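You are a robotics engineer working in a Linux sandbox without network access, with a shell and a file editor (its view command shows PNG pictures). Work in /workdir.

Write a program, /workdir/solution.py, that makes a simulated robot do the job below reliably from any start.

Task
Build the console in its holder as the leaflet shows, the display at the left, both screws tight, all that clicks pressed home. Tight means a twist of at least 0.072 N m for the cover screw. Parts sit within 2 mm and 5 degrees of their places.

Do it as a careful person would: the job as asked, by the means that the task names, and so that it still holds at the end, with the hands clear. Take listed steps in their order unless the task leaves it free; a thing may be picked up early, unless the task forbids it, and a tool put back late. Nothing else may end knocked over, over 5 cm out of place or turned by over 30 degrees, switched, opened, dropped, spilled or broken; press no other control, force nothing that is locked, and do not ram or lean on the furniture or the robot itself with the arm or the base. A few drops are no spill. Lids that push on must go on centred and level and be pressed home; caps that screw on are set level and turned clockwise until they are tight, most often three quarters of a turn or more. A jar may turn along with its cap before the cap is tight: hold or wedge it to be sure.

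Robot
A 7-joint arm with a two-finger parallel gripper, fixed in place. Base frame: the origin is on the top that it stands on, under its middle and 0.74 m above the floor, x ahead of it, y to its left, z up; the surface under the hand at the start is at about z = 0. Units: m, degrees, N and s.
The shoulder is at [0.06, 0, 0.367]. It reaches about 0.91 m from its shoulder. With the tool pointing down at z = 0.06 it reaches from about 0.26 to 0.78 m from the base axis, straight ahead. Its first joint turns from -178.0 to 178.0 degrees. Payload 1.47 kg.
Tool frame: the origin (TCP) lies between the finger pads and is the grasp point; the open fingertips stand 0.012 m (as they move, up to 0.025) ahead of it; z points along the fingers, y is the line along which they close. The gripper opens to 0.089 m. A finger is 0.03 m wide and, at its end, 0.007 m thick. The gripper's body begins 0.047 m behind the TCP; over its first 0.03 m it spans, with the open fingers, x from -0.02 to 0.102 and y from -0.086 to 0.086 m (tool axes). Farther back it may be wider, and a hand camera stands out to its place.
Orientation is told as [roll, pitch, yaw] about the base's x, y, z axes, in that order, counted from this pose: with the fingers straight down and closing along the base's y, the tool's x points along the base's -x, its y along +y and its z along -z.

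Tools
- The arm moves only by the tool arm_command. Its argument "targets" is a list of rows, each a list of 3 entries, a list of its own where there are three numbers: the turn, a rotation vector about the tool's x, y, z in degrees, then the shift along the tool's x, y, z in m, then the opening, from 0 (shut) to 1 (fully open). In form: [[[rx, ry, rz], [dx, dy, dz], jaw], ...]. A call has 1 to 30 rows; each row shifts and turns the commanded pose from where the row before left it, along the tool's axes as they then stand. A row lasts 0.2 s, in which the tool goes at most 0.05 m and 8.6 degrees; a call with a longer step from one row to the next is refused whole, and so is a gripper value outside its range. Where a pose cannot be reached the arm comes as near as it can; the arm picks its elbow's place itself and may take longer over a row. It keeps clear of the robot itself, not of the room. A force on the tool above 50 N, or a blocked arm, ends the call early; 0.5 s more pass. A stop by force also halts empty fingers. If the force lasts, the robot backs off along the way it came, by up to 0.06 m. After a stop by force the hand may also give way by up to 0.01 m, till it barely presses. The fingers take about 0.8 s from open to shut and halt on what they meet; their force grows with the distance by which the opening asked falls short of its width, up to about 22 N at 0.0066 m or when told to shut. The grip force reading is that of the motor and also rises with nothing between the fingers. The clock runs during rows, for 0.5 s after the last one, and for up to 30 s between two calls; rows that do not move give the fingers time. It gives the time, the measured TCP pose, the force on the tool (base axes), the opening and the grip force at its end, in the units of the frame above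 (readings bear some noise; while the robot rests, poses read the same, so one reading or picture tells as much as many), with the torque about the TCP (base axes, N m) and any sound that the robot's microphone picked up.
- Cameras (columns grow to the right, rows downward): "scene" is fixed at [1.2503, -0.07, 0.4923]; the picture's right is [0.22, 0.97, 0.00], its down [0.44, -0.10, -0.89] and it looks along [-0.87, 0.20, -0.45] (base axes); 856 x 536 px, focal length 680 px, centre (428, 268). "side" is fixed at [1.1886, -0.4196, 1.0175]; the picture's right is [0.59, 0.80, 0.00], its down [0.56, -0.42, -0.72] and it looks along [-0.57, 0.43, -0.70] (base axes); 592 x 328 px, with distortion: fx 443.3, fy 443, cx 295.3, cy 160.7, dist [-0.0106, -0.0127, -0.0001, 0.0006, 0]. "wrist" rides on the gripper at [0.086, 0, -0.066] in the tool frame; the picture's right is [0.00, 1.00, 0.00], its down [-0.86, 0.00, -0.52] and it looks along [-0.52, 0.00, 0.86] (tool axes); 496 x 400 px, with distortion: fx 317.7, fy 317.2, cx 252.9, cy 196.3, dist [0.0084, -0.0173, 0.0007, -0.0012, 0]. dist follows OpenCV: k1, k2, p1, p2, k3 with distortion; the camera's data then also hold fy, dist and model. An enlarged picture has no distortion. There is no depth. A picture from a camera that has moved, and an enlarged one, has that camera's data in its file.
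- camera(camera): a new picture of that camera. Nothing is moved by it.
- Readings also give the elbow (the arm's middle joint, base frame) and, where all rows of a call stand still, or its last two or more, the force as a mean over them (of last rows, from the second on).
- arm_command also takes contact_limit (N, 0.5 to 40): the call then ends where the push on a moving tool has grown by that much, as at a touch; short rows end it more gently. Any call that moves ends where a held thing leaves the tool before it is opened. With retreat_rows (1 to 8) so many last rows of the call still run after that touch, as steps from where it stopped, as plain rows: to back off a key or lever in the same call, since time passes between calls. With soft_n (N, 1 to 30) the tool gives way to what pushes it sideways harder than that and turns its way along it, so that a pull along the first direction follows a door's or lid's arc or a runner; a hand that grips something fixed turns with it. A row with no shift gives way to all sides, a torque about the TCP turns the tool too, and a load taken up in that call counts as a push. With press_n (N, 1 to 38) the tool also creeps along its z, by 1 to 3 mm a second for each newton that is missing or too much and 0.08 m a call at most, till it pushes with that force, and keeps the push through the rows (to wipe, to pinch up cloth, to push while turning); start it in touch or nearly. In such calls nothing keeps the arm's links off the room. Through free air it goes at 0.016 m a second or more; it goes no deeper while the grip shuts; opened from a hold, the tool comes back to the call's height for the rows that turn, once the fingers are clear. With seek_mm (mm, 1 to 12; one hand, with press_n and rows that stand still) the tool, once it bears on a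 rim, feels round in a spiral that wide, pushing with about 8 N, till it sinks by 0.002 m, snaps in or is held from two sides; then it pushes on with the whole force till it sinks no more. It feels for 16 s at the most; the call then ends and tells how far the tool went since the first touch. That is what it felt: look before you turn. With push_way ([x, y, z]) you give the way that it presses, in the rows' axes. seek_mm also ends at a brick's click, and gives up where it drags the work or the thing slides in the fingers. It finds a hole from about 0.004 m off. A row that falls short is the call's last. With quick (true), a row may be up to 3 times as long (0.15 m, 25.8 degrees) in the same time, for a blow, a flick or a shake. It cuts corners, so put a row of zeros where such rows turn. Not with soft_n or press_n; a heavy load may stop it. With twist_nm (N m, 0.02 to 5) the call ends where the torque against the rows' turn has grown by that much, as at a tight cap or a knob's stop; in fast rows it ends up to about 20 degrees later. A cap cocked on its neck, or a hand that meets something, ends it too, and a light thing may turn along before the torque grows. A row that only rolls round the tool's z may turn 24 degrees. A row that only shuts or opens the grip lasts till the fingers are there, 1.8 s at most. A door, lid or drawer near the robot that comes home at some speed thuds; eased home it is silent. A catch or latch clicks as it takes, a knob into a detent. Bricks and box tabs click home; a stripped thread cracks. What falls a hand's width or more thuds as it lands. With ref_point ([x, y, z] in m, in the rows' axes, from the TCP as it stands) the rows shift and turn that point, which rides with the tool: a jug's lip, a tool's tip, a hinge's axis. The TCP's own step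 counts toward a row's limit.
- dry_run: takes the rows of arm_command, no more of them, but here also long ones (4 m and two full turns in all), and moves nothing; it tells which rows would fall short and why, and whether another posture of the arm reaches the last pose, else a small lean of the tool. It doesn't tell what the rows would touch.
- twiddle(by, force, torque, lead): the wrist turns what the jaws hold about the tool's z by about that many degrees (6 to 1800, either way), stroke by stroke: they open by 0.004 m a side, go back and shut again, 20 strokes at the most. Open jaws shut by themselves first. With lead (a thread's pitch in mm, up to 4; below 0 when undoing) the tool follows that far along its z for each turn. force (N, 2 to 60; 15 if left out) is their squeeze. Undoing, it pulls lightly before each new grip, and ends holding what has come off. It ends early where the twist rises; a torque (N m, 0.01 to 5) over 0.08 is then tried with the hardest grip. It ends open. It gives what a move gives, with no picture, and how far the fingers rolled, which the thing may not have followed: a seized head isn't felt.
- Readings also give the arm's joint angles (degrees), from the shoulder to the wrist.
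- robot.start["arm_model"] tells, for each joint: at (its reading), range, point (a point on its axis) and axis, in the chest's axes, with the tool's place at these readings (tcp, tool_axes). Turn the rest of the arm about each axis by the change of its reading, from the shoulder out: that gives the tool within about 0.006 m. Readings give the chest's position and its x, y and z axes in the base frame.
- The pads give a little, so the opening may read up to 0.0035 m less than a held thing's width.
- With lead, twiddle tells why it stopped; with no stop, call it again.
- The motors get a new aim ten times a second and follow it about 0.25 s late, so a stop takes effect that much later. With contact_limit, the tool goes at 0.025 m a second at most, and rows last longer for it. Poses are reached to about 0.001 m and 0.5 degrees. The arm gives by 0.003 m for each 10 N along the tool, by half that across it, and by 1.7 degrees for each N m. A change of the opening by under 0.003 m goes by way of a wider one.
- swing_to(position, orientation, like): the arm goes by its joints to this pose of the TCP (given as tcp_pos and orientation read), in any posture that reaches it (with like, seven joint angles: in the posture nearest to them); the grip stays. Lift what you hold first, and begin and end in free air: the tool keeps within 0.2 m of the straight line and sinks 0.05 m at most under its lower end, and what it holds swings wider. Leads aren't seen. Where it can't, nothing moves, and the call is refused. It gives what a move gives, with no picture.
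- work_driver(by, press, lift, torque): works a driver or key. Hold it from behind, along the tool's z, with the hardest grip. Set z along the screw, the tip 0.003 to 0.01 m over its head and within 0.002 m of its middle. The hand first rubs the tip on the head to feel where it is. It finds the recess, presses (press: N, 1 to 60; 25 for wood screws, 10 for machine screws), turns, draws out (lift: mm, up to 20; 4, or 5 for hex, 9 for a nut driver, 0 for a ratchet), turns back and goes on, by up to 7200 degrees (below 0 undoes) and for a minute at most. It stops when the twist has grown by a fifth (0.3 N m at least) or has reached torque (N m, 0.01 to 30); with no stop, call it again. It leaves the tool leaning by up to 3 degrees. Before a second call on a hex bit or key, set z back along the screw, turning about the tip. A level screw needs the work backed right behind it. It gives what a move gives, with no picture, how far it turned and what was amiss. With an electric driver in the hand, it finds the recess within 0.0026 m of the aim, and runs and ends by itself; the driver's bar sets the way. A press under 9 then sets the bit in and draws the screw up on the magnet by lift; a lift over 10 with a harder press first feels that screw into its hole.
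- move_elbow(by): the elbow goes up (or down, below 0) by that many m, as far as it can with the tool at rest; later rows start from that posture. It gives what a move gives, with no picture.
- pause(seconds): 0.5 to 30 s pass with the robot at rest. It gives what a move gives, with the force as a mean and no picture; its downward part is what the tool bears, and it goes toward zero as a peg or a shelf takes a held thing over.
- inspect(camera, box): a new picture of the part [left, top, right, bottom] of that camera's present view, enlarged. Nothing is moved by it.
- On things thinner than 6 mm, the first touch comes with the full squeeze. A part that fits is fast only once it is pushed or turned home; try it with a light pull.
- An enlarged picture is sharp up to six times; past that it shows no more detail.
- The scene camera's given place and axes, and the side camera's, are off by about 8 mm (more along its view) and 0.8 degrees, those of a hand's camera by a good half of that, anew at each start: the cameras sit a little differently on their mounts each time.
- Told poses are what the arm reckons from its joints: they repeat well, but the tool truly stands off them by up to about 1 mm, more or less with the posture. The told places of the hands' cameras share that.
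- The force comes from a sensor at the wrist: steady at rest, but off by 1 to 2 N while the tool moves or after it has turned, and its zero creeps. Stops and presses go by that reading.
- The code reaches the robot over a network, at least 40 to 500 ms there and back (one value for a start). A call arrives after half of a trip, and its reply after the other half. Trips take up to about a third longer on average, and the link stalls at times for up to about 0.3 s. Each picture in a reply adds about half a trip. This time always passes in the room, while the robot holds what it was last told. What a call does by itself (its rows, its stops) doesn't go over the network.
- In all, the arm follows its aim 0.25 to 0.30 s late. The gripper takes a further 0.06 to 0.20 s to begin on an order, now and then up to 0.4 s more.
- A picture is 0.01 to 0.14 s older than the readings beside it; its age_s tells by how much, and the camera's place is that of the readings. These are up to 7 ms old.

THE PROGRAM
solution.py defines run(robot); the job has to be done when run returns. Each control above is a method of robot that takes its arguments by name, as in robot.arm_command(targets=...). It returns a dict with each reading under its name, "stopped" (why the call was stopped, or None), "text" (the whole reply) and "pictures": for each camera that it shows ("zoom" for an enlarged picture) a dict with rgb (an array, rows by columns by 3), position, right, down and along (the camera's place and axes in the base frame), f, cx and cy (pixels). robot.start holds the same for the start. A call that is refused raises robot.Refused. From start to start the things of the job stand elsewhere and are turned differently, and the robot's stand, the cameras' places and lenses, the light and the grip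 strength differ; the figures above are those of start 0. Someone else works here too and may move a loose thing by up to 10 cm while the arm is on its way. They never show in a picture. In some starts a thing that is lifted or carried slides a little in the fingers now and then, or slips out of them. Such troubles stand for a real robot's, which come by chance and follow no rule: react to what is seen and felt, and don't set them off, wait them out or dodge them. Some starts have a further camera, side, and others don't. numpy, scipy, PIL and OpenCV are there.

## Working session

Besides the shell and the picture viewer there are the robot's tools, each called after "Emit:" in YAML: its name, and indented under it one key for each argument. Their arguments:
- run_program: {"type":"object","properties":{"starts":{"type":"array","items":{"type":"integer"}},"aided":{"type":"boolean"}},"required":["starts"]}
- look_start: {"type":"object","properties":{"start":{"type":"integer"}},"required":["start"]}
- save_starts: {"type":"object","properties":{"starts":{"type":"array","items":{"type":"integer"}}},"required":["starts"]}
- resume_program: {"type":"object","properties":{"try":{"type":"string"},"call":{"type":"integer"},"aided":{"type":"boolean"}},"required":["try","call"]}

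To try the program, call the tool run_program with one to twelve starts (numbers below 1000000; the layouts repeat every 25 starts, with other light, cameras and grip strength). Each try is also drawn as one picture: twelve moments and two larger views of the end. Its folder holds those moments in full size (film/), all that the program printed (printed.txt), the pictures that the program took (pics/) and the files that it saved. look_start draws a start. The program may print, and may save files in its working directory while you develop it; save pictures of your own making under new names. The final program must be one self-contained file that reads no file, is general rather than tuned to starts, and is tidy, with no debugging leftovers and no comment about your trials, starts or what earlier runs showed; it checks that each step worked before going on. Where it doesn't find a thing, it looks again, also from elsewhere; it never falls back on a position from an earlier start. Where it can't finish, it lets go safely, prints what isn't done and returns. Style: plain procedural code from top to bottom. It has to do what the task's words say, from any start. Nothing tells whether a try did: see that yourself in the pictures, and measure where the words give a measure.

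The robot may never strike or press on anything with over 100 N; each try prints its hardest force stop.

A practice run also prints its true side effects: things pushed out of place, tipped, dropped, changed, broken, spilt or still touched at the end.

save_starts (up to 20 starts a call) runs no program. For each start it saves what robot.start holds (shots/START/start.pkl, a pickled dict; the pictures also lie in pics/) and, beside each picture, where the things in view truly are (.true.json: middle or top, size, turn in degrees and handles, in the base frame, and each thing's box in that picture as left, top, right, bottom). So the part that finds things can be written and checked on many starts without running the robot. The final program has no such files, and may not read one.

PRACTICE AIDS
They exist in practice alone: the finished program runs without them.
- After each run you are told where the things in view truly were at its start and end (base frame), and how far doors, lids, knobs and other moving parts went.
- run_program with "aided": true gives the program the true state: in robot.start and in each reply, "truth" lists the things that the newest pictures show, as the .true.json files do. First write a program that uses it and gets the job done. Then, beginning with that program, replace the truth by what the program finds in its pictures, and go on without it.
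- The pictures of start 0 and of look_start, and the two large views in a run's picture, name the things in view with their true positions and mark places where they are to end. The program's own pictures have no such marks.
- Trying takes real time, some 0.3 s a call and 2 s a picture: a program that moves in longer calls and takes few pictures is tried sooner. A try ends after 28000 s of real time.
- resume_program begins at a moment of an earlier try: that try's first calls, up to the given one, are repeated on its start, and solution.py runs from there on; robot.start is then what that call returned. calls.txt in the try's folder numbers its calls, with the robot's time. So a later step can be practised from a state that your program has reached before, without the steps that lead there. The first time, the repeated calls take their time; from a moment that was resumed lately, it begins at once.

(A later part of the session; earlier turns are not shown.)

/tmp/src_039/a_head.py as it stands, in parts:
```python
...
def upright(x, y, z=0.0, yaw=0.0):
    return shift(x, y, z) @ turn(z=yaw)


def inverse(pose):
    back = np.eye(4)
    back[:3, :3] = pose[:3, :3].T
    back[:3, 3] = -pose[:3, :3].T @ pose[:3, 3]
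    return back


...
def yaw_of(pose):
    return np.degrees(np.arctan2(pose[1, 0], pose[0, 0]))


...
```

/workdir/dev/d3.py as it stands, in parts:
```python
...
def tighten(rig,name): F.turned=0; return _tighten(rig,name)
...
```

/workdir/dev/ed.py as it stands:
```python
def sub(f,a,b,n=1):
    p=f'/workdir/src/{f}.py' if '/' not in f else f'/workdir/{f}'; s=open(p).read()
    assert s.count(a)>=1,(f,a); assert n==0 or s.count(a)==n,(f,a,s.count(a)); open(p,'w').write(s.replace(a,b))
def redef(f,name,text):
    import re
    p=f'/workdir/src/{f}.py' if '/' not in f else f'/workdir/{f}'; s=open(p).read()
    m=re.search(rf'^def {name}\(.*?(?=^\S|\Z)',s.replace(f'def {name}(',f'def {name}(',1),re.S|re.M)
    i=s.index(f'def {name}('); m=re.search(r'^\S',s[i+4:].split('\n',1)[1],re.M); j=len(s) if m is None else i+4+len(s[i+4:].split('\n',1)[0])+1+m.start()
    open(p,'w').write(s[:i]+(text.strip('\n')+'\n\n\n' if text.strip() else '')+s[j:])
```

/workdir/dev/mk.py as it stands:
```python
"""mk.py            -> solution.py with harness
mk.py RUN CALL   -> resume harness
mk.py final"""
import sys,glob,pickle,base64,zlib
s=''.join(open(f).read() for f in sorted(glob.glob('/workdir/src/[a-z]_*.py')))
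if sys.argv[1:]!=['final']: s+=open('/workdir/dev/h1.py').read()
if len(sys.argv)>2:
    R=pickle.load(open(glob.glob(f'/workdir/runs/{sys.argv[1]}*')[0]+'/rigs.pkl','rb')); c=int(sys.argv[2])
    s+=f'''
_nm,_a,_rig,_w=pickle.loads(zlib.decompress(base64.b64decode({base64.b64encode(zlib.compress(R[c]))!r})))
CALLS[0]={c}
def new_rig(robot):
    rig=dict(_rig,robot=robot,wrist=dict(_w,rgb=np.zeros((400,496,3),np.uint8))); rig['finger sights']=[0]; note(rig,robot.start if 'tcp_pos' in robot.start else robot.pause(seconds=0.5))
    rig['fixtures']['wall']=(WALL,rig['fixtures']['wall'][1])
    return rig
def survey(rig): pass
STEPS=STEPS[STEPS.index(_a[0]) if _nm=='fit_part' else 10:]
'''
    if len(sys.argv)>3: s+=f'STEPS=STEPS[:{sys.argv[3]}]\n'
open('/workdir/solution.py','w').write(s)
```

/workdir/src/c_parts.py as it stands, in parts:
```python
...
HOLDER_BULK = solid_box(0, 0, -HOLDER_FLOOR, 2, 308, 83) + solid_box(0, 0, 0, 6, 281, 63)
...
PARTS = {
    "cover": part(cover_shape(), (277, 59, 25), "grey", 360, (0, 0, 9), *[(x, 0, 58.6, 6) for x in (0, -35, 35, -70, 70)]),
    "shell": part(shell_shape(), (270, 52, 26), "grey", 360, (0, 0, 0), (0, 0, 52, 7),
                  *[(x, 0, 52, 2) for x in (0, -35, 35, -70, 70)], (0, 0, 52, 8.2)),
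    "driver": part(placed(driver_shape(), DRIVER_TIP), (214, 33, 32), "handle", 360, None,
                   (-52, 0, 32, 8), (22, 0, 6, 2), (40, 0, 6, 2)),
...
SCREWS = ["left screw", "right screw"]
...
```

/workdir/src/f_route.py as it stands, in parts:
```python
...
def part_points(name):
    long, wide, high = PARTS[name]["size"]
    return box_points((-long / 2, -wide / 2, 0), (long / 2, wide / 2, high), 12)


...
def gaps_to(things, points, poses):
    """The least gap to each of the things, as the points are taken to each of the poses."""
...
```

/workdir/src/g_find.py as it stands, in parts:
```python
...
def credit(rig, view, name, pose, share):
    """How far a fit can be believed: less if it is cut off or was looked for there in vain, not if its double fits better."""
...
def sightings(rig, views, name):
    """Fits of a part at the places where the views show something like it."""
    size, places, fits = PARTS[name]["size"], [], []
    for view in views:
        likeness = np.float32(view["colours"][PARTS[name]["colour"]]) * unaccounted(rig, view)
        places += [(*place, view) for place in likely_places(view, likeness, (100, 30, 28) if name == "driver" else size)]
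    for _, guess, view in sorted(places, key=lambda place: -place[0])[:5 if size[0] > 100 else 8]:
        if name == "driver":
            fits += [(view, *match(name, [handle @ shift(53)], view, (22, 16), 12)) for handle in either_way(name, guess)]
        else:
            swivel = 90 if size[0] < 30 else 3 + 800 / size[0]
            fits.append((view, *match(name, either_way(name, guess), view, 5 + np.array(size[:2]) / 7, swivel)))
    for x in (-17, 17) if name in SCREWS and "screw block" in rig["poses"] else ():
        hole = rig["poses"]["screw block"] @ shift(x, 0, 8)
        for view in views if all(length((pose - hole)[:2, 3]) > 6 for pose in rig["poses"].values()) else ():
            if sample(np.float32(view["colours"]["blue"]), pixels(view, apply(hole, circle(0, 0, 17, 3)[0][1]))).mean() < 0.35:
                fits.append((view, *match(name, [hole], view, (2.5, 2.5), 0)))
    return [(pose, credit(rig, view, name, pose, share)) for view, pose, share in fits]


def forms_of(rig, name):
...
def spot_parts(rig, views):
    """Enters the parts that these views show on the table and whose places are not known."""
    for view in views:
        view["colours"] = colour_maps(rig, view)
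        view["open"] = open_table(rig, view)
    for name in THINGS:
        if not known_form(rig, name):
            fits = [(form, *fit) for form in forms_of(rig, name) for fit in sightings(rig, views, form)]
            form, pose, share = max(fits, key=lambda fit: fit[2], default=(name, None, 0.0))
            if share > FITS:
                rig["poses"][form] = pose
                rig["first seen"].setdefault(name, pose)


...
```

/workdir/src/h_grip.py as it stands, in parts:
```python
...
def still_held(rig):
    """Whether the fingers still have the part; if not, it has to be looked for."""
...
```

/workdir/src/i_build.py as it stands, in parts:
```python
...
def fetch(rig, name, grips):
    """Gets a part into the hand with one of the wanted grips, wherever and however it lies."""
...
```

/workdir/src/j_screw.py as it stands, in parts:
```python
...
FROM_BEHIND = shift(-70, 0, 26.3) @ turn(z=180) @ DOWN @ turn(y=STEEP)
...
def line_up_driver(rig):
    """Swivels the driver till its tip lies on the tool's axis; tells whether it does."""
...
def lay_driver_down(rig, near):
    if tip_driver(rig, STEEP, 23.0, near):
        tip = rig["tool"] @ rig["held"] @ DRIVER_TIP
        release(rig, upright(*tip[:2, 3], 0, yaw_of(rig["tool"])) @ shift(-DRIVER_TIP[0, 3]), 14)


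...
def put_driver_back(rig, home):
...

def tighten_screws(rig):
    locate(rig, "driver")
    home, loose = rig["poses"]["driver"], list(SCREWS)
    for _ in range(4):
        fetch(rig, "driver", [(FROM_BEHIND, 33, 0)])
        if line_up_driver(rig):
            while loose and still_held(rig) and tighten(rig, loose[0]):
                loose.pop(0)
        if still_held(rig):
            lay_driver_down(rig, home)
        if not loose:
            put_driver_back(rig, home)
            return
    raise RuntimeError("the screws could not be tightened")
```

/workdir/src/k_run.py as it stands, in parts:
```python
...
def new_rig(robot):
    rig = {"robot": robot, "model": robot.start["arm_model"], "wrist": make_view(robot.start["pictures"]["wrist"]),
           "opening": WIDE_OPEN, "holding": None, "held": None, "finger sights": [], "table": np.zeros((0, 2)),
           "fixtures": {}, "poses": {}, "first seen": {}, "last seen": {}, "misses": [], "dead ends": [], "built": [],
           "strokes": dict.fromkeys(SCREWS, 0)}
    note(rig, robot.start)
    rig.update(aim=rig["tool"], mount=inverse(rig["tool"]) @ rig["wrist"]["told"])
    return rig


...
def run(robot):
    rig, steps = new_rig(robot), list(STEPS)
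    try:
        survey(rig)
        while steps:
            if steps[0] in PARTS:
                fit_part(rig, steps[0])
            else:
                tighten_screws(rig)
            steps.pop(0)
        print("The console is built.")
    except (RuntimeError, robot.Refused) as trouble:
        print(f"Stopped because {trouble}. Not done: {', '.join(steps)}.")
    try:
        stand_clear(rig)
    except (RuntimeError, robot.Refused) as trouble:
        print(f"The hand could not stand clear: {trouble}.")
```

```bash
cd /workdir && cat src/h_grip.py src/i_build.py
```

```text
# ---------------------------------------------------------------- taking things and setting them down

LEANS = (0, 15, -15, 24, -24, 32, -32, 40, 48, 56)
FINGER_ROOM = 9.0
EASY = 1.6


def room_for(rig, tool, points, things):
    """The gap that the hand keeps at this pose and on its last stretch there; below 0 if it does not fit."""
    if not in_reach(tool, 5) or not in_reach(tool @ shift(z=-STAND_OFF), 2):
        return -1.0
    near = [thing for thing in things[2:] if length(thing[1][:2, 3] - tool[:2, 3]) < 400 or thing[0] is WALL]
    stretch = [shift(z=lift) @ tool @ shift(z=-back) for lift in (0, LEAST_LIFT) for back in (0, 12, 28, STAND_OFF)]
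    for poses in ([tool], stretch):
        gaps = gaps_to(things[:2] + near, points, poses)
        room = min(gaps[1] / 2 - 2, gaps[2:].min() - 1.5) if gaps[0] > 0.4 else -1.0
        if room < 0:
            break
    return room


def effort(rig, tool, points, things):
    """The strain on the arm as it comes down to this pose; infinite if it cannot, or has failed to before."""
    if any(length(to_six(inverse(tool) @ other)) < 12 for other in rig["dead ends"]):
        return np.inf
    finals = clear_postures(rig, tool)
    way = finals and way_up(tool @ shift(z=-STAND_OFF), points, things)
    trails = [follow(rig, angles, [tool] + way) for angles in finals] if way else []
    return min((max(map(strain, trail)) for trail in trails if trail), default=np.inf)


def awkwardness(tool, room):
    return (roll_of(tool) / 140) ** 3 + tilt_of(tool @ DOWN) / 30 + 3 / (min(room, 10) + 1) + (not in_reach(tool, 15))


def workable(rig, name, options, limit=np.inf):
    """Of these (part's pose, grip, width, handicap), those that the hand can take, the easiest first."""
    things, rated = obstacles(rig, name), []
    hands = {width: hand_points(width + FINGER_ROOM) for width in {option[2] for option in options}}
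    for pose, grip, width, handicap in options:
        room = room_for(rig, pose @ grip, hands[width], things)
        if room > 0:
            rated.append((handicap + awkwardness(pose @ grip, room), pose, grip, width))
    for _, pose, grip, width in sorted(rated, key=lambda entry: entry[0]):
        if effort(rig, pose @ grip, hands[width], things) < limit:
            yield pose, grip, width


def ways_to_take(name, pose, grips):
    """These grips on a part, from each side from which it is the same."""
    return [(pose @ turn(z=spin), *grip) for grip in grips for spin in range(0, 360, PARTS[name]["period"] or 15)]


def moving_grips(name, pose):
    """All grips that serve to move a part, upright or leaning."""
    options, own = [], [(bulk(name), np.eye(4))]
    for rank, (place, hand_turn, width, height) in enumerate(PARTS[name]["grips"]):
        for yaw in range(0, 360, 15) if hand_turn is None else (hand_turn, hand_turn + 180):
            grips = [grip_pose(place, yaw, width, height, lean) for lean in LEANS]
            options += [(pose, grip, width, 0.4 * rank) for grip in grips if gaps_to(own, HAND_BODY, [grip])[0] > 2]
    return options


def grip_pose(place, yaw, width, height, lean=0.0, low=True):
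    """The tool's pose in a part's frame. A leaning hand takes the part with the low or the high corners of its fingers."""
    inset = min(12.0, (1.2 + width / 12) / max(np.tan(np.radians(abs(lean))), 1e-6)) if low else 3.0
    side = 1 if (lean >= 0) == low else -1
    corner = upright(place, 0, height + 3, yaw) @ DOWN @ shift(-side * inset)
    return corner @ turn(y=lean) @ shift(side * 12, 0, 3 - tip_reach(width))


def free_spots(rig, name, near):
    """Places on the table with nothing close by, within easy reach; the handiest first."""
    things, spots = obstacles(rig, name)[1:], []
    for bearing in range(-90, 97, 6):
        for distance in range(290, 651, 45):
            spot = upright(*SHOULDER[:2], 0, bearing) @ shift(distance)
            if cv2.pointPolygonTest(rig["table"], tuple(spot[:2, 3]), True) > 45:
                room, from_wall = (gaps_to(some, [(0, 0, 3)], [spot]).min() for some in (things, [rig["fixtures"]["wall"]]))
                cost = 0.3 * length((spot - near)[:2, 3]) + abs(distance - 470) - 3 * min(room, 90) - min(from_wall, 300)
                spots += [(cost, spot)] * int(room > 36)
    return [spot for _, spot in sorted(spots, key=lambda entry: entry[0])]


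def resting_places(rig, name, grips):
    """Poses on the table in which a part lies free and can be taken with one of the wanted grips."""
    pose, things, size = rig["poses"][name], obstacles(rig, name)[1:], PARTS[name]["size"]
    for spot in free_spots(rig, name, pose)[:30]:
        for yaw in (0, 30, -30, 60, -60, 90, -90, 135, -135, 180):
            goal = spot @ turn(z=yaw_of(pose) - bearing_of(pose) + yaw)
            on_table = all(cv2.pointPolygonTest(rig["table"], tuple(point[:2]), True) > 25 for point in corners(size, goal))
            if on_table and gaps_to(things, part_points(name), [goal]).min() > 18:
                if next(workable(rig, name, ways_to_take(name, goal, grips), EASY), None):
                    yield goal


def plan_move(rig, name, goals):
    """A grip on the part where it lies, and the first of the goals at which that grip can set it down; or None."""
    grips = list(islice(workable(rig, name, moving_grips(name, rig["poses"][name])), 10))
    for goal in goals if grips else ():
        for pose, grip, width in grips:
            if next(workable(rig, name, [(goal, grip, width, 0)]), None):
                return (pose, grip, width), goal
    return None


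def forget(rig, name):
    rig["last seen"][name.removeprefix("toppled ")] = rig["poses"].pop(name)


def close_view(rig, name, pose, margin):
    view = look(rig, corners(PARTS[name]["size"], pose, margin))
    view["hiders"] += shapes_near(rig, name, pose)
    return view


def asides(rig, tool):
    """Poses near this one from which the camera sees the same spot from another side."""
    points, things, seeds = hand_points(rig["width"]), obstacles(rig), postures(rig, tool)[:1]
    poses = [tool @ shift(x, 0, -25) for x in (-60, 50)]
    return [pose for pose in poses if in_reach(pose, 8) and any(posture(rig, pose, seed) is not None for seed in seeds)
            and gaps_to(things, points, between(tool, [pose], 20)).min() > 8]


def apart(name, first, second):
    """How far a part's corners are, at the most, from one of these poses to the other."""
    return length(corners(PARTS[name]["size"], first) - corners(PARTS[name]["size"], second)).max()


def close_fit(name, pose, views):
    """Fits a part to close views: where it is expected, or else where the last view shows it better."""
    shape, size, period = (PARTS[name][key] for key in ("shape", "size", "period"))
    askew = 3 if tilt_of(pose) > 0.5 else 0.01
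    spread = 3, 3, 1 + askew, askew, askew, 3 if period else 0.01
    matched = match(name, either_way(name, pose), views[-1], (12, 12), 90 if size[0] < 30 else 6)[0]
    expected, elsewhere = refine(shape, pose, views, spread, reach=2.0), refine(shape, matched, views, spread, reach=1.2)
    found, share = elsewhere if elsewhere[1] > expected[1] + 0.03 * (apart(name, elsewhere[0], pose) > 7) else expected
    return found, min(share, refine(shape, found, views[-1:], spread)[1] + 0.08)


def approach(rig, name, pose, grip):
    """Brings the hand before a part and measures it from two sides. Gives its pose, or None if it is not as expected."""
    before = pose @ grip @ shift(z=-STAND_OFF)
    if not any(travel(rig, tool, pose @ grip) for tool in asides(rig, before) + [before]):
        rig["dead ends"].append(pose @ grip)
        return None
    views = [close_view(rig, name, pose, 14)]
    found, share = close_fit(name, pose, views)
    if share > FITS - 0.1 and apart(name, found, pose) < 7:
        move(rig, [before, found @ grip @ shift(z=-30)])
        views.append(close_view(rig, name, found, 4))
        found, share = close_fit(name, found, views)
        if share > FITS + 0.05 and apart(name, found, pose) < 9:
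            return found
    rig["poses"][name] = found if share > FITS + 0.05 else pose
    if share <= FITS + 0.05:
        rig["misses"].append((PARTS[name]["size"], pose))
        forget(rig, name)
    return None


def take(rig, name, pose, grip, width):
    """Picks a part up; tells whether the hand holds it."""
    rise(rig)
    set_fingers(rig, width + FINGER_ROOM)
    found = approach(rig, name, pose, grip)
    if found is None:
        return False
    rig["poses"][name] = shift(z=pose[2, 3] - found[2, 3]) @ found
    goal = shift(z=np.clip(found[2, 3] - pose[2, 3], -0.5, 1)) @ rig["poses"][name] @ grip
    move(rig, [goal @ shift(z=-27)], settle=0)
    touch(rig, goal)
    if length((rig["tool"] - goal)[:3, 3]) < 3:
        set_fingers(rig, 0)
        if -(7 if name == "driver" and width > 10 else 3) < rig["width"] - width < 2.5:
            swivel = 1 if PARTS[name]["period"] else 0.01
            view = close_view(rig, name, found, 3)
            found = refine(PARTS[name]["shape"], found, [view], (1, 1, 0.01, 0.1, 0.1, swivel))[0]
            rig.update(holding=name, held=inverse(rig["tool"]) @ found, grip_width=rig["width"])
            return True
        set_fingers(rig, width + FINGER_ROOM)
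    move(rig, [goal @ shift(z=-STAND_OFF)], step=15.0)
    forget(rig, name)
    return False


def still_held(rig):
    """Whether the fingers still have the part; if not, it has to be looked for."""
    if rig["holding"] and rig["width"] < rig["grip_width"] - 3:
        rig["poses"][rig["holding"]] = rig["tool"] @ rig["held"]
        forget(rig, rig["holding"])
        rig["holding"] = None
    return rig["holding"] is not None


def check_grip(rig, view):
    """Measures how the part now sits between the fingers, in case it has slid."""
    shape, tool = PARTS[rig["holding"]]["shape"], rig["tool"]
    pads = tool @ shift(z=tip_reach(rig["width"]) - 5)
    pose, share = refine(shape, tool @ rig["held"], [view], (0.2, 0.5, 0.2, 0.3, 0.4, 0.5), pads)
    if share < 0.8:
        tilts = np.arange(-16, 17) * min(1.5, 100 / PARTS[rig["holding"]]["size"][0])
        slid = search(shape, [pads @ turn(y=tilt) @ inverse(pads) @ pose for tilt in tilts], [view], (9, 0, 7), pads)[0]
        slid, better = refine(shape, slid, [view], (2, 0.5, 2, 0.3, 3, 0.5), pads)
        pose = slid if better > max(FITS, share + 0.12) else pose
    rig["held"] = inverse(tool) @ pose


def release(rig, pose, room=FINGER_ROOM):
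    """Opens the fingers and draws them back from the part, which now has this pose."""
    rig["poses"][rig["holding"]] = pose
    rig["holding"], away = None, rig["aim"] @ shift(z=-STAND_OFF)
    set_fingers(rig, rig["width"] + room)
    if move(rig, [away], step=15.0, settle=1):
        swing(rig, away)


def lower(rig, goal):
    """Lowers what the hand holds in small steps till the table bears it."""
    move(rig, [shift(z=3) @ goal], step=5.0)
    tare = force(rig)[2]
    for height in np.arange(1.8, -3, -0.6):
        move(rig, [shift(z=height) @ goal], settle=1)
        if force(rig)[2] > tare + 0.6:
            break


def relocate(rig, name, grips):
    """Moves a part to where it can be taken with one of the grips. If the hand has no room, it moves a neighbour away."""
    loose = [other for other in rig["poses"] if other not in rig["built"] and other != name and PARTS[other]["grips"]]
    gaps = gaps_to([(bulk(other), rig["poses"][other]) for other in loose], part_points(name), [rig["poses"][name]])
    for mover in [name] + [other for gap, other in sorted(zip(gaps, loose)) if gap < 50]:
        wanted = grips if mover == name else [option[1:] for option in moving_grips(mover, None)[:1]]
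        plan = plan_move(rig, mover, resting_places(rig, mover, wanted))
        if plan:
            if take(rig, mover, *plan[0]):
                set_down(rig, plan[1])
            return
    raise RuntimeError(f"the hand has no room to move the {name}")


def carry(rig, goal):
    """Takes the held part to a pose; tells whether it is still held."""
    for _ in range(3):
        arrived = travel(rig, goal @ inverse(rig["held"]))
        if not still_held(rig) or arrived:
            return still_held(rig)
    raise RuntimeError(f"the arm found no way to carry the {rig['holding']}")


def set_down(rig, goal):
    if not carry(rig, shift(z=18) @ goal):
        return False
    check_grip(rig, close_view(rig, rig["holding"], rig["tool"] @ rig["held"], 8))
    lower(rig, goal @ inverse(rig["held"]))
    release(rig, goal)
    return True


# ---------------------------------------------------------------- fitting the parts

# For each part: what it goes onto, from how high, the push in newtons, whether it clicks, and
# how far along the console the hand keeps from its middle to stay clear of its neighbours.
FITTING = {
    "shell": ("holder", 22, 12, False, 0),
    "display board": ("shell", 24, 12, False, 0),
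    "key board": ("shell", 24, 12, False, 0),
    "beeper": ("shell", 28, 10, True, -4),
    "green button": ("key board", 26, 13, True, 0),
    "yellow button": ("key board", 26, 13, True, 0),
    "red button": ("key board", 26, 13, True, 0),
    "cover": ("shell", 40, 12, False, 0),
    "left screw": ("cover", 22, 4, False, 0),
    "right screw": ("cover", 22, 4, False, 9),
    "window": ("cover", 22, 12, True, 0),
    "knob": ("cover", 22, 12, True, 0),
    "safety tag": ("cover", 22, 12, True, 0),
}
NUDGES = [(0, 0), (0, 0), (0.7, 0), (-0.7, 0), (0, 0.6), (0, -0.6)]


def seat_of(rig, name):
    base = FITTING[name][0]
    if base == "holder":
        return rig["holder"]
    return rig["poses"][base] @ shift(*np.subtract(PARTS[name]["seat"], PARTS[base]["seat"]))


def fitting_grips(rig, name):
    """The grips with which a part can be put in its seat, each with its width and handicap.

    They are upright, but for those on a screw: that needs no push, and would not stand safely if it were set down.
    """
    place, _, width, height = PARTS[name]["grips"][0]
    seat, grips = seat_of(rig, name), []
    for yaw in (0, 180):
        grip = grip_pose(place + FITTING[name][4], yaw, width, height)
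        if roll_of(seat @ grip) < 165 and gaps_to([(STAND, np.eye(4))], HAND_BODY, [seat @ grip])[0] > 15:
            grips.append((grip, width, (roll_of(seat @ grip) / 140) ** 3))
    manners = [(height - 0.5, lean) for lean in LEANS[1:]] + [(height + 1.8, -17, False)]
    for manner in manners if name in SCREWS else ():
        options = [(shift(z=1.5) @ seat, grip_pose(0, yaw, width, *manner), width, 0) for yaw in range(0, 360, 15)]
        grips += [(grip, width, 0.3) for _, grip, _ in islice(workable(rig, name, options), 1)]
    return grips


def built_shapes(rig, *skipped):
    return [(HOLDER, rig["holder"])] + [(PARTS[name]["shape"], rig["poses"][name]) for name in rig["built"] if name not in skipped]


def measure_built(rig, name, view, near, hiders=()):
    """Measures the holder or a fitted part anew, as the hand camera sees it from here."""
    places, shape = (rig, HOLDER) if name == "holder" else (rig["poses"], PARTS[name]["shape"])
    others = built_shapes(rig, name)[name == "holder":] + list(hiders)
    pose, share = refine(shape, places[name], [view], (0.7, 0.7, 0.01, 0.01, 0.01, 0.05), near, 1.0, others)
    if 0 < share < 0.8:
        moved = search(shape, [places[name]], [view], (3, 3, 0), near, others, grain=0.3)[0]
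        moved, better = refine(shape, moved, [view], (0.7, 0.7, 0.01, 0.01, 0.01, 0.05), near, 0.7, others)
        pose, share = (moved, better) if better > share + 0.08 else (pose, share)
    if share > FITS:
        places[name] = pose


def offer(rig, name, nudge):
    """Lines the held part up over its seat and pushes it in. Gives how far it stands proud, and whether it clicked."""
    base, height, wanted = FITTING[name][:3]
    size, seat = PARTS[name]["size"], seat_of(rig, name)
    view = look(rig, np.r_[corners(size, seat, 12), corners(size, shift(z=height) @ seat, 3)])
    check_grip(rig, view)
    measure_built(rig, base, view, seat, [(PARTS[name]["shape"], rig["tool"] @ rig["held"])])
    goal = seat_of(rig, name) @ shift(*nudge) @ inverse(rig["held"])
    move(rig, [shift(z=height - 4) @ goal], settle=1)
    reached, clicked = push(rig, shift(z=-5) @ goal, wanted)
    return reached - goal[2, 3], clicked


def press_home(rig, name):
    """Presses on a part's top with the shut fingers; tells whether it is home."""
    top = seat_of(rig, name) @ shift(z=PARTS[name]["size"][2] + tip_reach(0))
    goal = min((top @ turn(z=yaw) @ DOWN for yaw in (90, -90)), key=roll_of)
    set_fingers(rig, 0)
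    if not travel(rig, shift(z=12) @ goal):
        return False
    reached, clicked = push(rig, shift(z=-5) @ goal, 22)
    move(rig, [shift(z=STAND_OFF) @ goal], step=15.0)
    return clicked or abs(reached - goal[2, 3]) < 1.0


def looks_seated(rig, name, least):
    """Measures the part under the hand from two sides; tells whether so much of its outline shows it level in its seat."""
    seat, (shape, size, period) = seat_of(rig, name), (PARTS[name][key] for key in ("shape", "size", "period"))
    views = [close_view(rig, name, seat, 8)]
    for aside in asides(rig, rig["aim"])[:1]:
        move(rig, [aside])
        views.append(close_view(rig, name, seat, 8))
    swivel, proud = 1 if period else 0.01, 4.5 if FITTING[name][3] else 1.8
    fits = [refine(shape, shift(z=lift) @ seat, views, (1, 1, 2, 0.01, 0.01, swivel)) for lift in (-1, 0.5, 2, 3.5)]
    pose, share = max(fits, key=lambda fit: fit[1])
    askew, better = refine(shape, pose, views, (1, 1, 2, 3, 3, swivel), reach=2.0)
    if better > share + 0.08:
        pose, share = askew, better
    rig["poses"][name], offset = pose, (pose - seat)[:3, 3]
    return share > least and length(offset[:2]) < 1.5 and -2.5 < offset[2] < proud and np.ptp(corners(size, pose)[::2, 2]) < 2.2


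def put_in(rig, name):
    """Puts the held part in its seat; tells whether it sits there."""
    _, height, _, clicks, _ = FITTING[name]
    if not carry(rig, shift(z=height) @ seat_of(rig, name)):
        return False
    for nudge in NUDGES:
        proud, clicked = offer(rig, name, nudge)
        if clicked or proud < (2.5 if clicks or name in SCREWS else 1.0):
            release(rig, shift(z=0 if clicks else proud) @ seat_of(rig, name), 5)
            return clicked or (press_home(rig, name) if clicks else looks_seated(rig, name, FITS - 0.1))
        above = shift(z=height) @ seat_of(rig, name) @ inverse(rig["held"])
        move(rig, [above], step=8.0)
        if not still_held(rig):
            return False
        swing(rig, above)
    put_aside(rig)
    return False


def put_aside(rig):
    """Sets the held part down on a free spot of the table."""
    name, pose = rig["holding"], rig["tool"] @ rig["held"]
    goals = [spot @ turn(z=yaw_of(pose) - bearing_of(pose)) for spot in free_spots(rig, name, pose)]
    goals = [goal for goal in goals if gaps_to(obstacles(rig, name)[1:], part_points(name), [goal]).min() > 10]
    options = [(goal, inverse(rig["held"]), rig["width"], 0.1 * rank) for rank, goal in enumerate(goals[:20])]
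    set_down(rig, next(workable(rig, name, options), [rig["poses"][name]])[0])


def try_to_take(rig, name, grips):
    """Takes a part with one of the wanted grips; tells whether it did.

    If the part lies too far or too close for them, it is only moved to a free spot.
    """
    options = ways_to_take(name, rig["poses"][name], grips)
    option = next(workable(rig, name, options, EASY if grips[0][0] is FROM_BEHIND else np.inf), None)
    if option is None:
        relocate(rig, name, grips)
    return option is not None and take(rig, name, *option)


def stand_up(rig, name):
    """Takes a toppled part with its foot sticking out, and sets it down on the foot's rim so that it rocks upright."""
    long, wide, _ = PARTS[name]["size"]
    grip = upright(2 - long / 2, 0, 4.9, 180) @ DOWN @ turn(y=-8) @ shift(16, 0, -tip_reach(wide))
    options = [(spot @ turn(z=yaw) @ turn(y=-74) @ shift(long / 2), grip, wide, 0.02 * rank)
               for rank, spot in enumerate(free_spots(rig, name, rig["poses"][name])[:40]) for yaw in (0, 40, -40, 80, -80)]
    for goal, _, _ in islice(workable(rig, name, options), 1):
        if try_to_take(rig, name, [(grip, wide, 0)]) and set_down(rig, goal):
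            forget(rig, name)


def fetch(rig, name, grips):
    """Gets a part into the hand with one of the wanted grips, wherever and however it lies."""
    for _ in range(10):
        form = locate(rig, name)
        if form != name:
            stand_up(rig, form)
        elif try_to_take(rig, name, grips):
            return
    raise RuntimeError(f"the {name} could not be picked up")


def fell_into_seat(rig, name):
    """Tells whether a part that left the hand over its seat lies in it, and presses it home if it clicks."""
    seat, known = seat_of(rig, name), name in rig["poses"]
    above = min((seat @ upright(0, 0, PARTS[name]["size"][2] + 65, yaw) @ DOWN for yaw in (0, 180)), key=roll_of)
    if length((rig["poses" if known else "last seen"][name] - seat)[:2, 3]) > 15:
        return False
    set_fingers(rig, 60)
    if not travel(rig, above):
        return False
    rig["poses"].setdefault(name, seat)
    if looks_seated(rig, name, FITS + 0.1) and (not FITTING[name][3] or press_home(rig, name)):
        return True
    forget(rig, name)
    return False


def fit_part(rig, name):
    for _ in range(5):
        fetch(rig, name, fitting_grips(rig, name))
        if put_in(rig, name) or fell_into_seat(rig, name):
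            rig["built"].append(name)
            return
    raise RuntimeError(f"the {name} would not go into its seat")
```

```bash
cd /workdir && cat > /tmp/e1.py <<'EOF'
exec(open('/workdir/dev/ed.py').read())
sub('g_find', '''                rig["first seen"].setdefault(name, pose)
''', '')
sub('h_grip', '''            rig.update(holding=name, held=inverse(rig["tool"]) @ found, grip_width=rig["width"])
''', '''            rig.update(holding=name, held=inverse(rig["tool"]) @ found, grip_width=rig["width"])
            rig["homes"].setdefault(name, upright(*found[:2, 3], 0, yaw_of(found)))
''')
sub('k_run', '"first seen": {}', '"homes": {}')
redef('j_screw', 'tighten_screws', '''def tighten_screws(rig):
    loose = list(SCREWS)
    for _ in range(4):
        fetch(rig, "driver", [(FROM_BEHIND, 33, 0)])
        if line_up_driver(rig):
            while loose and still_held(rig) and tighten(rig, loose[0]):
                loose.pop(0)
        if still_held(rig):
            lay_driver_down(rig, rig["homes"]["driver"])
        if not loose:
            put_driver_back(rig, rig["homes"]["driver"])
            return
    raise RuntimeError("the screws could not be tightened")
''')
EOF
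cat dev/ed.py; python /tmp/e1.py; grep -n "homes\|first seen" src/*.py; ls runs | tail -20; ls runs/039_start75 | head -20
```

```text
def sub(f,a,b,n=1):
    p=f'/workdir/src/{f}.py' if '/' not in f else f'/workdir/{f}'; s=open(p).read()
    assert s.count(a)>=1,(f,a); assert n==0 or s.count(a)==n,(f,a,s.count(a)); open(p,'w').write(s.replace(a,b))
def redef(f,name,text):
    import re
    p=f'/workdir/src/{f}.py' if '/' not in f else f'/workdir/{f}'; s=open(p).read()
    m=re.search(rf'^def {name}\(.*?(?=^\S|\Z)',s.replace(f'def {name}(',f'def {name}(',1),re.S|re.M)
    i=s.index(f'def {name}('); m=re.search(r'^\S',s[i+4:].split('\n',1)[1],re.M); j=len(s) if m is None else i+4+len(s[i+4:].split('\n',1)[0])+1+m.start()
    open(p,'w').write(s[:i]+(text.strip('\n')+'\n\n\n' if text.strip() else '')+s[j:])
src/h_grip.py:180:            rig["homes"].setdefault(name, upright(*found[:2, 3], 0, yaw_of(found)))
src/j_screw.py:192:            lay_driver_down(rig, rig["homes"]["driver"])
src/j_screw.py:194:            put_driver_back(rig, rig["homes"]["driver"])
src/k_run.py:10:           "fixtures": {}, "poses": {}, "homes": {}, "last seen": {}, "misses": [], "dead ends": [], "built": [],
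fake_13
fake_14
fake_15
fake_16
fake_17
fake_18
fake_19
fake_2
fake_20
fake_21
fake_22
fake_23
fake_24
fake_3
fake_4
fake_5
fake_6
fake_7
fake_8
fake_9
calls.txt
film
film.png
log.pkl
pics
printed.txt
rigs.pkl
solution.py
trace.txt
```

```bash
cd /workdir && cat src/c_parts.py | sed -n 95,167p; cat dev/h1.py | head -90; nproc
```

```text
def open_fingers_shape():
    items = []
    for side in (-1, 1):
        items += line((16, side * 51.19, 8), (16, side * 51.19, 0), 0.7)
        items += line((15.3, side * 47.2, 11.75), (15.3, side * 50.4, 11.75), 0.3)
        items += line((11, side * 44.45, 12.5), (-11, side * 44.45, 12.5), 1)
        items += line((-14.93, side * 44.45, 7), (-14.93, side * 44.45, -15), 1)
        items += line((9, side * 57.39, -1), (9, side * 57.39, -18), 1)
    return items


STAND = (solid_box(-16, 43, 68, 100, 308, 346) + solid_round(0, 0, 0, 68, 113) + solid_round(60, 0, 100, 112, 64)
         + solid_round(60, 0, 100, 300, 50) + solid_round(60, 0, 280, 460, 95) + solid_round(-110, 160, 100, 1200, 45))
HOLDER = holder_shape()
HOLDER_FLOOR = 8.0
HOLDER_BULK = solid_box(0, 0, -HOLDER_FLOOR, 2, 308, 83) + solid_box(0, 0, 0, 6, 281, 63)
LEAFLET = leaflet_shape()
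LEAFLET_BULK = placed(solid_box(0, 151, -40, 2, 420, 306), turn(x=60)) + solid_box(0, 97, 0, 6, 420, 194) + solid_box(
    0, 165, 0, 200, 420, 60)
WALL = [("solid", np.array([[0.0, -1.0, 0.0]]), np.array([-195.0]))]
DRIVER_TIP = shift(101, 0, 3.4) @ turn(y=-85.8)


def part(shape, size, colour, period, seat, *grips):
    """size: the box round it. period: the turn after which it is the same again (0: it is round).

    seat: its place in the shell. A grip: its place along x, the turn of the hand (None: any), its width,
    and the height of the fingertips. The first grip is the one to fit it with; the others serve to move it.
    """
    return dict(shape=shape, size=size, colour=colour, period=period, seat=seat, grips=grips)


def button(colour, x):
    shape = turned_shape(7, 17.6, (6.2, 19.8), (4, 20.7))
    return part(shape, (14, 14, 21), colour, 0, (x, 0, 15), (0, None, 14, 8), (0, None, 14, 13))


def toppled(name, radius, lean=90.0, lift=0.0):
    """A part as it lies on its side. The rim of its foot, of this radius, is at the low end of x and so far off the table."""
    wide, _, high = PARTS[name]["size"]
    lying = shift(-high / 2, 0, lift) @ turn(y=lean) @ shift(-radius) @ turn(z=90)
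    return part(placed(PARTS[name]["shape"], lying), (high, wide, wide), PARTS[name]["colour"], 360, None,
                (0, 0, wide, 2), (0, 90, high - 0.5, 2))


PARTS = {
    "cover": part(cover_shape(), (277, 59, 25), "grey", 360, (0, 0, 9), *[(x, 0, 58.6, 6) for x in (0, -35, 35, -70, 70)]),
    "shell": part(shell_shape(), (270, 52, 26), "grey", 360, (0, 0, 0), (0, 0, 52, 7),
                  *[(x, 0, 52, 2) for x in (0, -35, 35, -70, 70)], (0, 0, 52, 8.2)),
    "driver": part(placed(driver_shape(), DRIVER_TIP), (214, 33, 32), "handle", 360, None,
                   (-52, 0, 32, 8), (22, 0, 6, 2), (40, 0, 6, 2)),
    "screw block": part(block(0, 0, 0, 14, 60, 24), (60, 24, 14), "blue", 180, None),
    "display board": part(board_shape(90, -40, 40) + block(0, 0, 1.6, 16.6, 59.8, 23.8), (90, 40, 17), "green", 360,
                          (-68, 0, 6), (0, 0, 24, 8), (0, 90, 60, 6), (0, 0, 24, 10.5)),
    "key board": part(key_board_shape(), (104, 40, 33), "green", 360, (36, 0, 6), (-4.5, 0, 12, 3), (32, None, 6, 17)),
    "safety tag": part(turned_shape(9, 7.4) + block(0, 0, 7.4, 23, 18.2, 5.8), (19, 19, 23), "red", 180,
                       (101, 0, 29.5), (0, 0, 6, 10), (0, 90, 18, 10), (0, None, 18, 1.5)),
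    "red button": button("red", 42),
    "yellow button": button("yellow", 21),
    "green button": button("green", 0),
    "knob": part(turned_shape(11.7, 14.8, (11.2, 15.6)), (24, 24, 16), "grey", 0, (68, 0, 29.5), (0, None, 23.5, 6)),
    "beeper": part(turned_shape(6.5, 15.1, (1.2, 15.8)), (13, 13, 16), "dark", 0, (102, 0, 3), (0, None, 13, 9), (0, None, 13, 12)),
    "left screw": part(screw_shape(), (9, 9, 18), "busy", 0, (-124, 0, 19.8), (0, None, 9, 13)),
    "right screw": part(screw_shape(), (9, 9, 18), "busy", 0, (124, 0, 19.8), (0, None, 9, 13)),
    "window": part(window_shape(), (72, 34, 10), "hazy", 180, (-68, 0, 25.5), (0, 0, 34, 4.2), (0, 90, 71.5, 3)),
}
THINGS = list(PARTS)
SCREWS = ["left screw", "right screw"]
PARTS.update({"toppled " + name: toppled(name, *manner) for name, *manner in (
    ("green button", 7), ("yellow button", 7), ("red button", 7), ("beeper", 6.5), ("knob", 11.7),
    ("left screw", 2.5, 81), ("right screw", 2.5, 81), ("safety tag", 9, 111, 2.7))})
ROUGH_SHAPES = [PARTS[name]["shape"] for name in PARTS if name.endswith(("knob", "tag", "driver"))]


# ---- dev harness
import pickle, time, traceback, base64, zlib
np.set_printoptions(precision=1,suppress=True,linewidth=200)
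LOG=[]; STACK=[]; CALLS=[0]; NOW=[0.0]; TRACE=[]; RIGS={}
def say(*a):
    TRACE.append('%4d %6.1f '%(CALLS[0],NOW[0])+'  '*len(STACK)+' '.join(str(x) for x in a))
def short(x):
    if isinstance(x,np.ndarray) and x.shape==(4,4):
        return '<%.1f %.1f %.1f y%.1f t%.1f>'%(*x[:3,3],yaw_of(x),min(tilt_of(x),tilt_of(x@DOWN)))
    if isinstance(x,(float,np.floating)): return '%.3g'%x if abs(x)<10 else '%.1f'%x
    if isinstance(x,(tuple,list)): return '('+' '.join(short(y) for y in x[:5])+')'
    if isinstance(x,dict) or callable(x) or hasattr(x,'__next__'): return ''
    return str(x)
def keep(rig,v,tag):
    LOG.append(dict({k:v[k] for k in('f','centre','pose','tool','told')},png=cv2.imencode('.png',v['rgb'])[1],tag=tag,width=rig['width'],mount=rig['mount'],fits=[])); v['log']=LOG[-1]; v['n']=len(LOG)-1
_look=look
def look(rig,points=None):
    v=_look(rig,points)
    if 'panorama' not in STACK: keep(rig,v,'/'.join(s[:9] for s in STACK[-2:])+':'+str(CALLS[0]))
    return v
_pan=panorama
def panorama(rig):
    STACK.append('panorama'); v=_pan(rig); STACK.pop(); keep(rig,v,'pan'); say('panorama',len(LOG)-1); return v
_refine=refine
def refine(shape,pose,views,*a,**k):
    r=_refine(shape,pose,views,*a,**k)
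    if not set(STACK)&{'spot_parts','calibrate_mount','find_leaflet','fit_fallen','close_fit'}:
        n=next((n for n in PARTS if PARTS[n]['shape'] is shape),'holder' if shape is HOLDER else shape)
        for v in views:
            if 'log' in v: v['log']['fits']=[f for f in v['log']['fits'] if not(f[0] is n or (isinstance(n,str) and f[0]==n))]+[(n,r[0])]
        if 'measure_driver' not in STACK: say('refine',n if isinstance(n,str) else '',[v.get('n') for v in views],'%.2f'%r[1],to_six(inverse(pose)@r[0]).round(2).tolist())
    return r
_cf=close_fit
def close_fit(n,pose,views):
    r=_cf(n,pose,views)
    for v in views: v['log']['fits']=[(n,r[0])]
    TRACE[-1]+=str([v['n'] for v in views]); return r
_ln=look_near
def look_near(rig,n):
    _ln(rig,n); f=known_form(rig,n)
    for l in LOG[-2:]: l['fits']=[(f,rig['poses'][f])] if f else []; l['near']=(n,rig['last seen'][n])
    return f,rig['poses'].get(f)
def traced(name,extra=None):
    f=globals()[name]
    def g(*a,**k):
        at=len(TRACE); say(name,*[short(x) for x in a]); STACK.append(name)
        try: r=f(*a,**k)
        finally: STACK.pop()
        tail='-> '+short(r)+(' '+extra(a[0]) if extra else '')
        if len(TRACE)==at+1: TRACE[-1]+=' '+tail
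        else: say(name,tail)
        return r
    globals()[name]=g
FORCE=lambda rig:'F%s w%.1f'%(force(rig),rig['width'])
for n in 'survey holder_bearing calibrate_mount find_leaflet travel approach relocate set_down put_in offer press_home looks_seated put_aside fetch tip_driver line_up_driver lay_driver_down put_driver_back plan_move tipping_site stand_up fell_into_seat look_near fit_fallen close_fit'.split():
    if n in globals(): traced(n)
for n in 'take release lower push'.split(): traced(n,FORCE)
traced('check_grip',lambda rig:str(to_six(rig['held'])))
traced('measure_driver',lambda rig:str(driver_tip(rig)))
traced('drive',lambda rig:FORCE(rig)+' z%.1f'%rig['tool'][2,3])
traced('stroke')
_spot=spot_parts
def spot_parts(rig,views):
    had=set(rig['poses']); STACK.append('spot_parts'); _spot(rig,views); STACK.pop()
    for n in rig['poses']:
        if n not in had: say('spotted',n,short(rig['poses'][n]))
    for v in views: v['log']['fits']=list(rig['poses'].items())
    say('unknown:',[n for n in THINGS if not known_form(rig,n)])
_travel=travel
def travel(rig,goal,*a):
    state=dict({k:v for k,v in rig.items() if k not in('robot','reply','finger sights','wrist')},reply={'joint angles':rig['reply']['joint angles']}); state=pickle.dumps((state,goal)); c=CALLS[0]
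    ok=_travel(rig,goal,*a)
    if not ok: RIGS[-c]=state; say('!travel failed',-c,rig['reply']['joint angles'],short(rig['tool']))
    return ok
def marked(name):
    f=globals()[name]
    def g(rig,*a):
        RIGS[CALLS[0]]=pickle.dumps((name,a,{k:v for k,v in rig.items() if k not in('robot','reply','finger sights','wrist')},{k:v for k,v in rig['wrist'].items() if k in('f','centre','told')}))
        return f(rig,*a)
    globals()[name]=g; traced(name)
for n in('fit_part','tighten_screws','tighten'): marked(n)
class Spy:
    def __init__(s,r): s.r=r; s.start=r.start; s.Refused=r.Refused
    def __getattr__(s,k):
        def f(**a):
            CALLS[0]+=1
            try: r=getattr(s.r,k)(**a)
            except s.Refused as e: say('!REFUSED',k,str(e)[:200]); raise
            NOW[0]=r.get('time',NOW[0])
2
```

```bash
cd /workdir && cat > /tmp/e2.py <<'EOF'
exec(open('/workdir/dev/ed.py').read())
sub('g_find', '''    return [(pose, credit(rig, view, name, pose, share)) for view, pose, share in fits]
''', '''    return [(pose, credit(rig, view, name, pose, share)) for view, pose, share in fits
            if gaps_to([(HOLDER_BULK, rig["holder"])], part_points(name), [pose]).min() > -2]
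''')
sub('c_parts', '''ROUGH_SHAPES = [PARTS[name]["shape"] for name in PARTS if name.endswith(("knob", "tag", "driver"))]''',
 '''ROUGH_SHAPES = [PARTS[name]["shape"] for name in PARTS
                if name.endswith(("knob", "tag", "driver", "toppled left screw", "toppled right screw"))]''')
EOF
python /tmp/e2.py; grep -n "def part_points" -A14 src/*.py; grep -n "def gaps_to" -A18 src/*.py; export OMP_NUM_THREADS=1 OPENBLAS_NUM_THREADS=1; python dev/mk.py; (python dev/d3.py 0 1 2 3 4 5 10 14 15 > /tmp/m1.txt 2>&1 &  python dev/d3.py 17 18 20 22 24 6 7 8 9 > /tmp/m2.txt 2>&1; wait); cat /tmp/m1.txt /tmp/m2.txt | cut -c1-220
```

```text
src/f_route.py:31:def part_points(name):
src/f_route.py-32-    long, wide, high = PARTS[name]["size"]
src/f_route.py-33-    return box_points((-long / 2, -wide / 2, 0), (long / 2, wide / 2, high), 12)
src/f_route.py-34-
src/f_route.py-35-
src/f_route.py-36-def moving_points(rig):
src/f_route.py-37-    """Points on the hand and on the part that it holds, in the tool's frame."""
src/f_route.py-38-    hand = hand_points(rig["width"])
src/f_route.py-39-    return np.r_[hand, apply(rig["held"], part_points(rig["holding"]))] if rig["holding"] else hand
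src/f_route.py-40-
src/f_route.py-41-
src/f_route.py-42-def bulk(name):
src/f_route.py-43-    long, wide, high = PARTS[name]["size"]
src/f_route.py-44-    if name in ("cover", "shell", "display board", "key board"):
src/f_route.py-45-        return [item for item in PARTS[name]["shape"] if item[0] == "solid"]
src/f_route.py:54:def gaps_to(things, points, poses):
src/f_route.py-55-    """The least gap to each of the things, as the points are taken to each of the poses."""
src/f_route.py-56-    points, least = np.concatenate([apply(pose, points) for pose in poses]).astype(np.float32).T, []
src/f_route.py-57-    for shape, pose in things:
src/f_route.py-58-        solids = [(normals.astype(np.float32), limits.astype(np.float32)) for _, normals, limits in placed(shape, pose)]
src/f_route.py-59-        least.append(min((normals @ points - limits[:, None]).max(0).min() for normals, limits in solids))
src/f_route.py-60-    return np.array(least)
src/f_route.py-61-
src/f_route.py-62-
src/f_route.py-63-def in_reach(pose, slack=0.0):
src/f_route.py-64-    """Whether the arm can put its wrist where this pose needs it, neither folded up nor stretched out."""
src/f_route.py-65-    shoulder = apply(inverse(pose), SHOULDER)
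src/f_route.py-66-    return 150 + slack < np.hypot(length(shoulder[:2]) - 76, shoulder[2] + 247) < 642 - slack
src/f_route.py-67-
src/f_route.py-68-
src/f_route.py-69-def arm_is_clear(rig, angles):
src/f_route.py-70-    joints = arm_at(rig, angles)[0]
src/f_route.py-71-    links = np.concatenate([np.linspace(joints[a], joints[b], 8) for a, b in ((2, 3), (3, 4), (4, 6))])
src/f_route.py-72-    return gaps_to([(TABLE, np.eye(4)), *rig["fixtures"].values()], links, [np.eye(4)]).min() > 60
0 629 0 ['The console is built.'] 
1 670 0 ['The console is built.'] 
2 612 0 ['The console is built.'] 
3 621 0 ['The console is built.'] 
4 651 0 ['The console is built.'] 
5 643 0 ['The console is built.'] 
10 694 0 ['The console is built.'] 
14 641 0 ['The console is built.'] 
15 653 0 ['The console is built.'] 
17 668 0 ['The console is built.'] 
18 660 0 ['The console is built.'] 
20 640 0 ['The console is built.'] 
22 644 0 ['The console is built.'] 
24 636 0 ['STOP relocate/set_down/travel', 'The console is built.'] 
6 622 0 ['The console is built.'] 
7 674 0 ['STOP fit_part/put_in/travel', 'The console is built.'] 
8 622 0 ['The console is built.'] 
9 625 0 ['STOP relocate/set_down/travel', 'The console is built.'] 
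```

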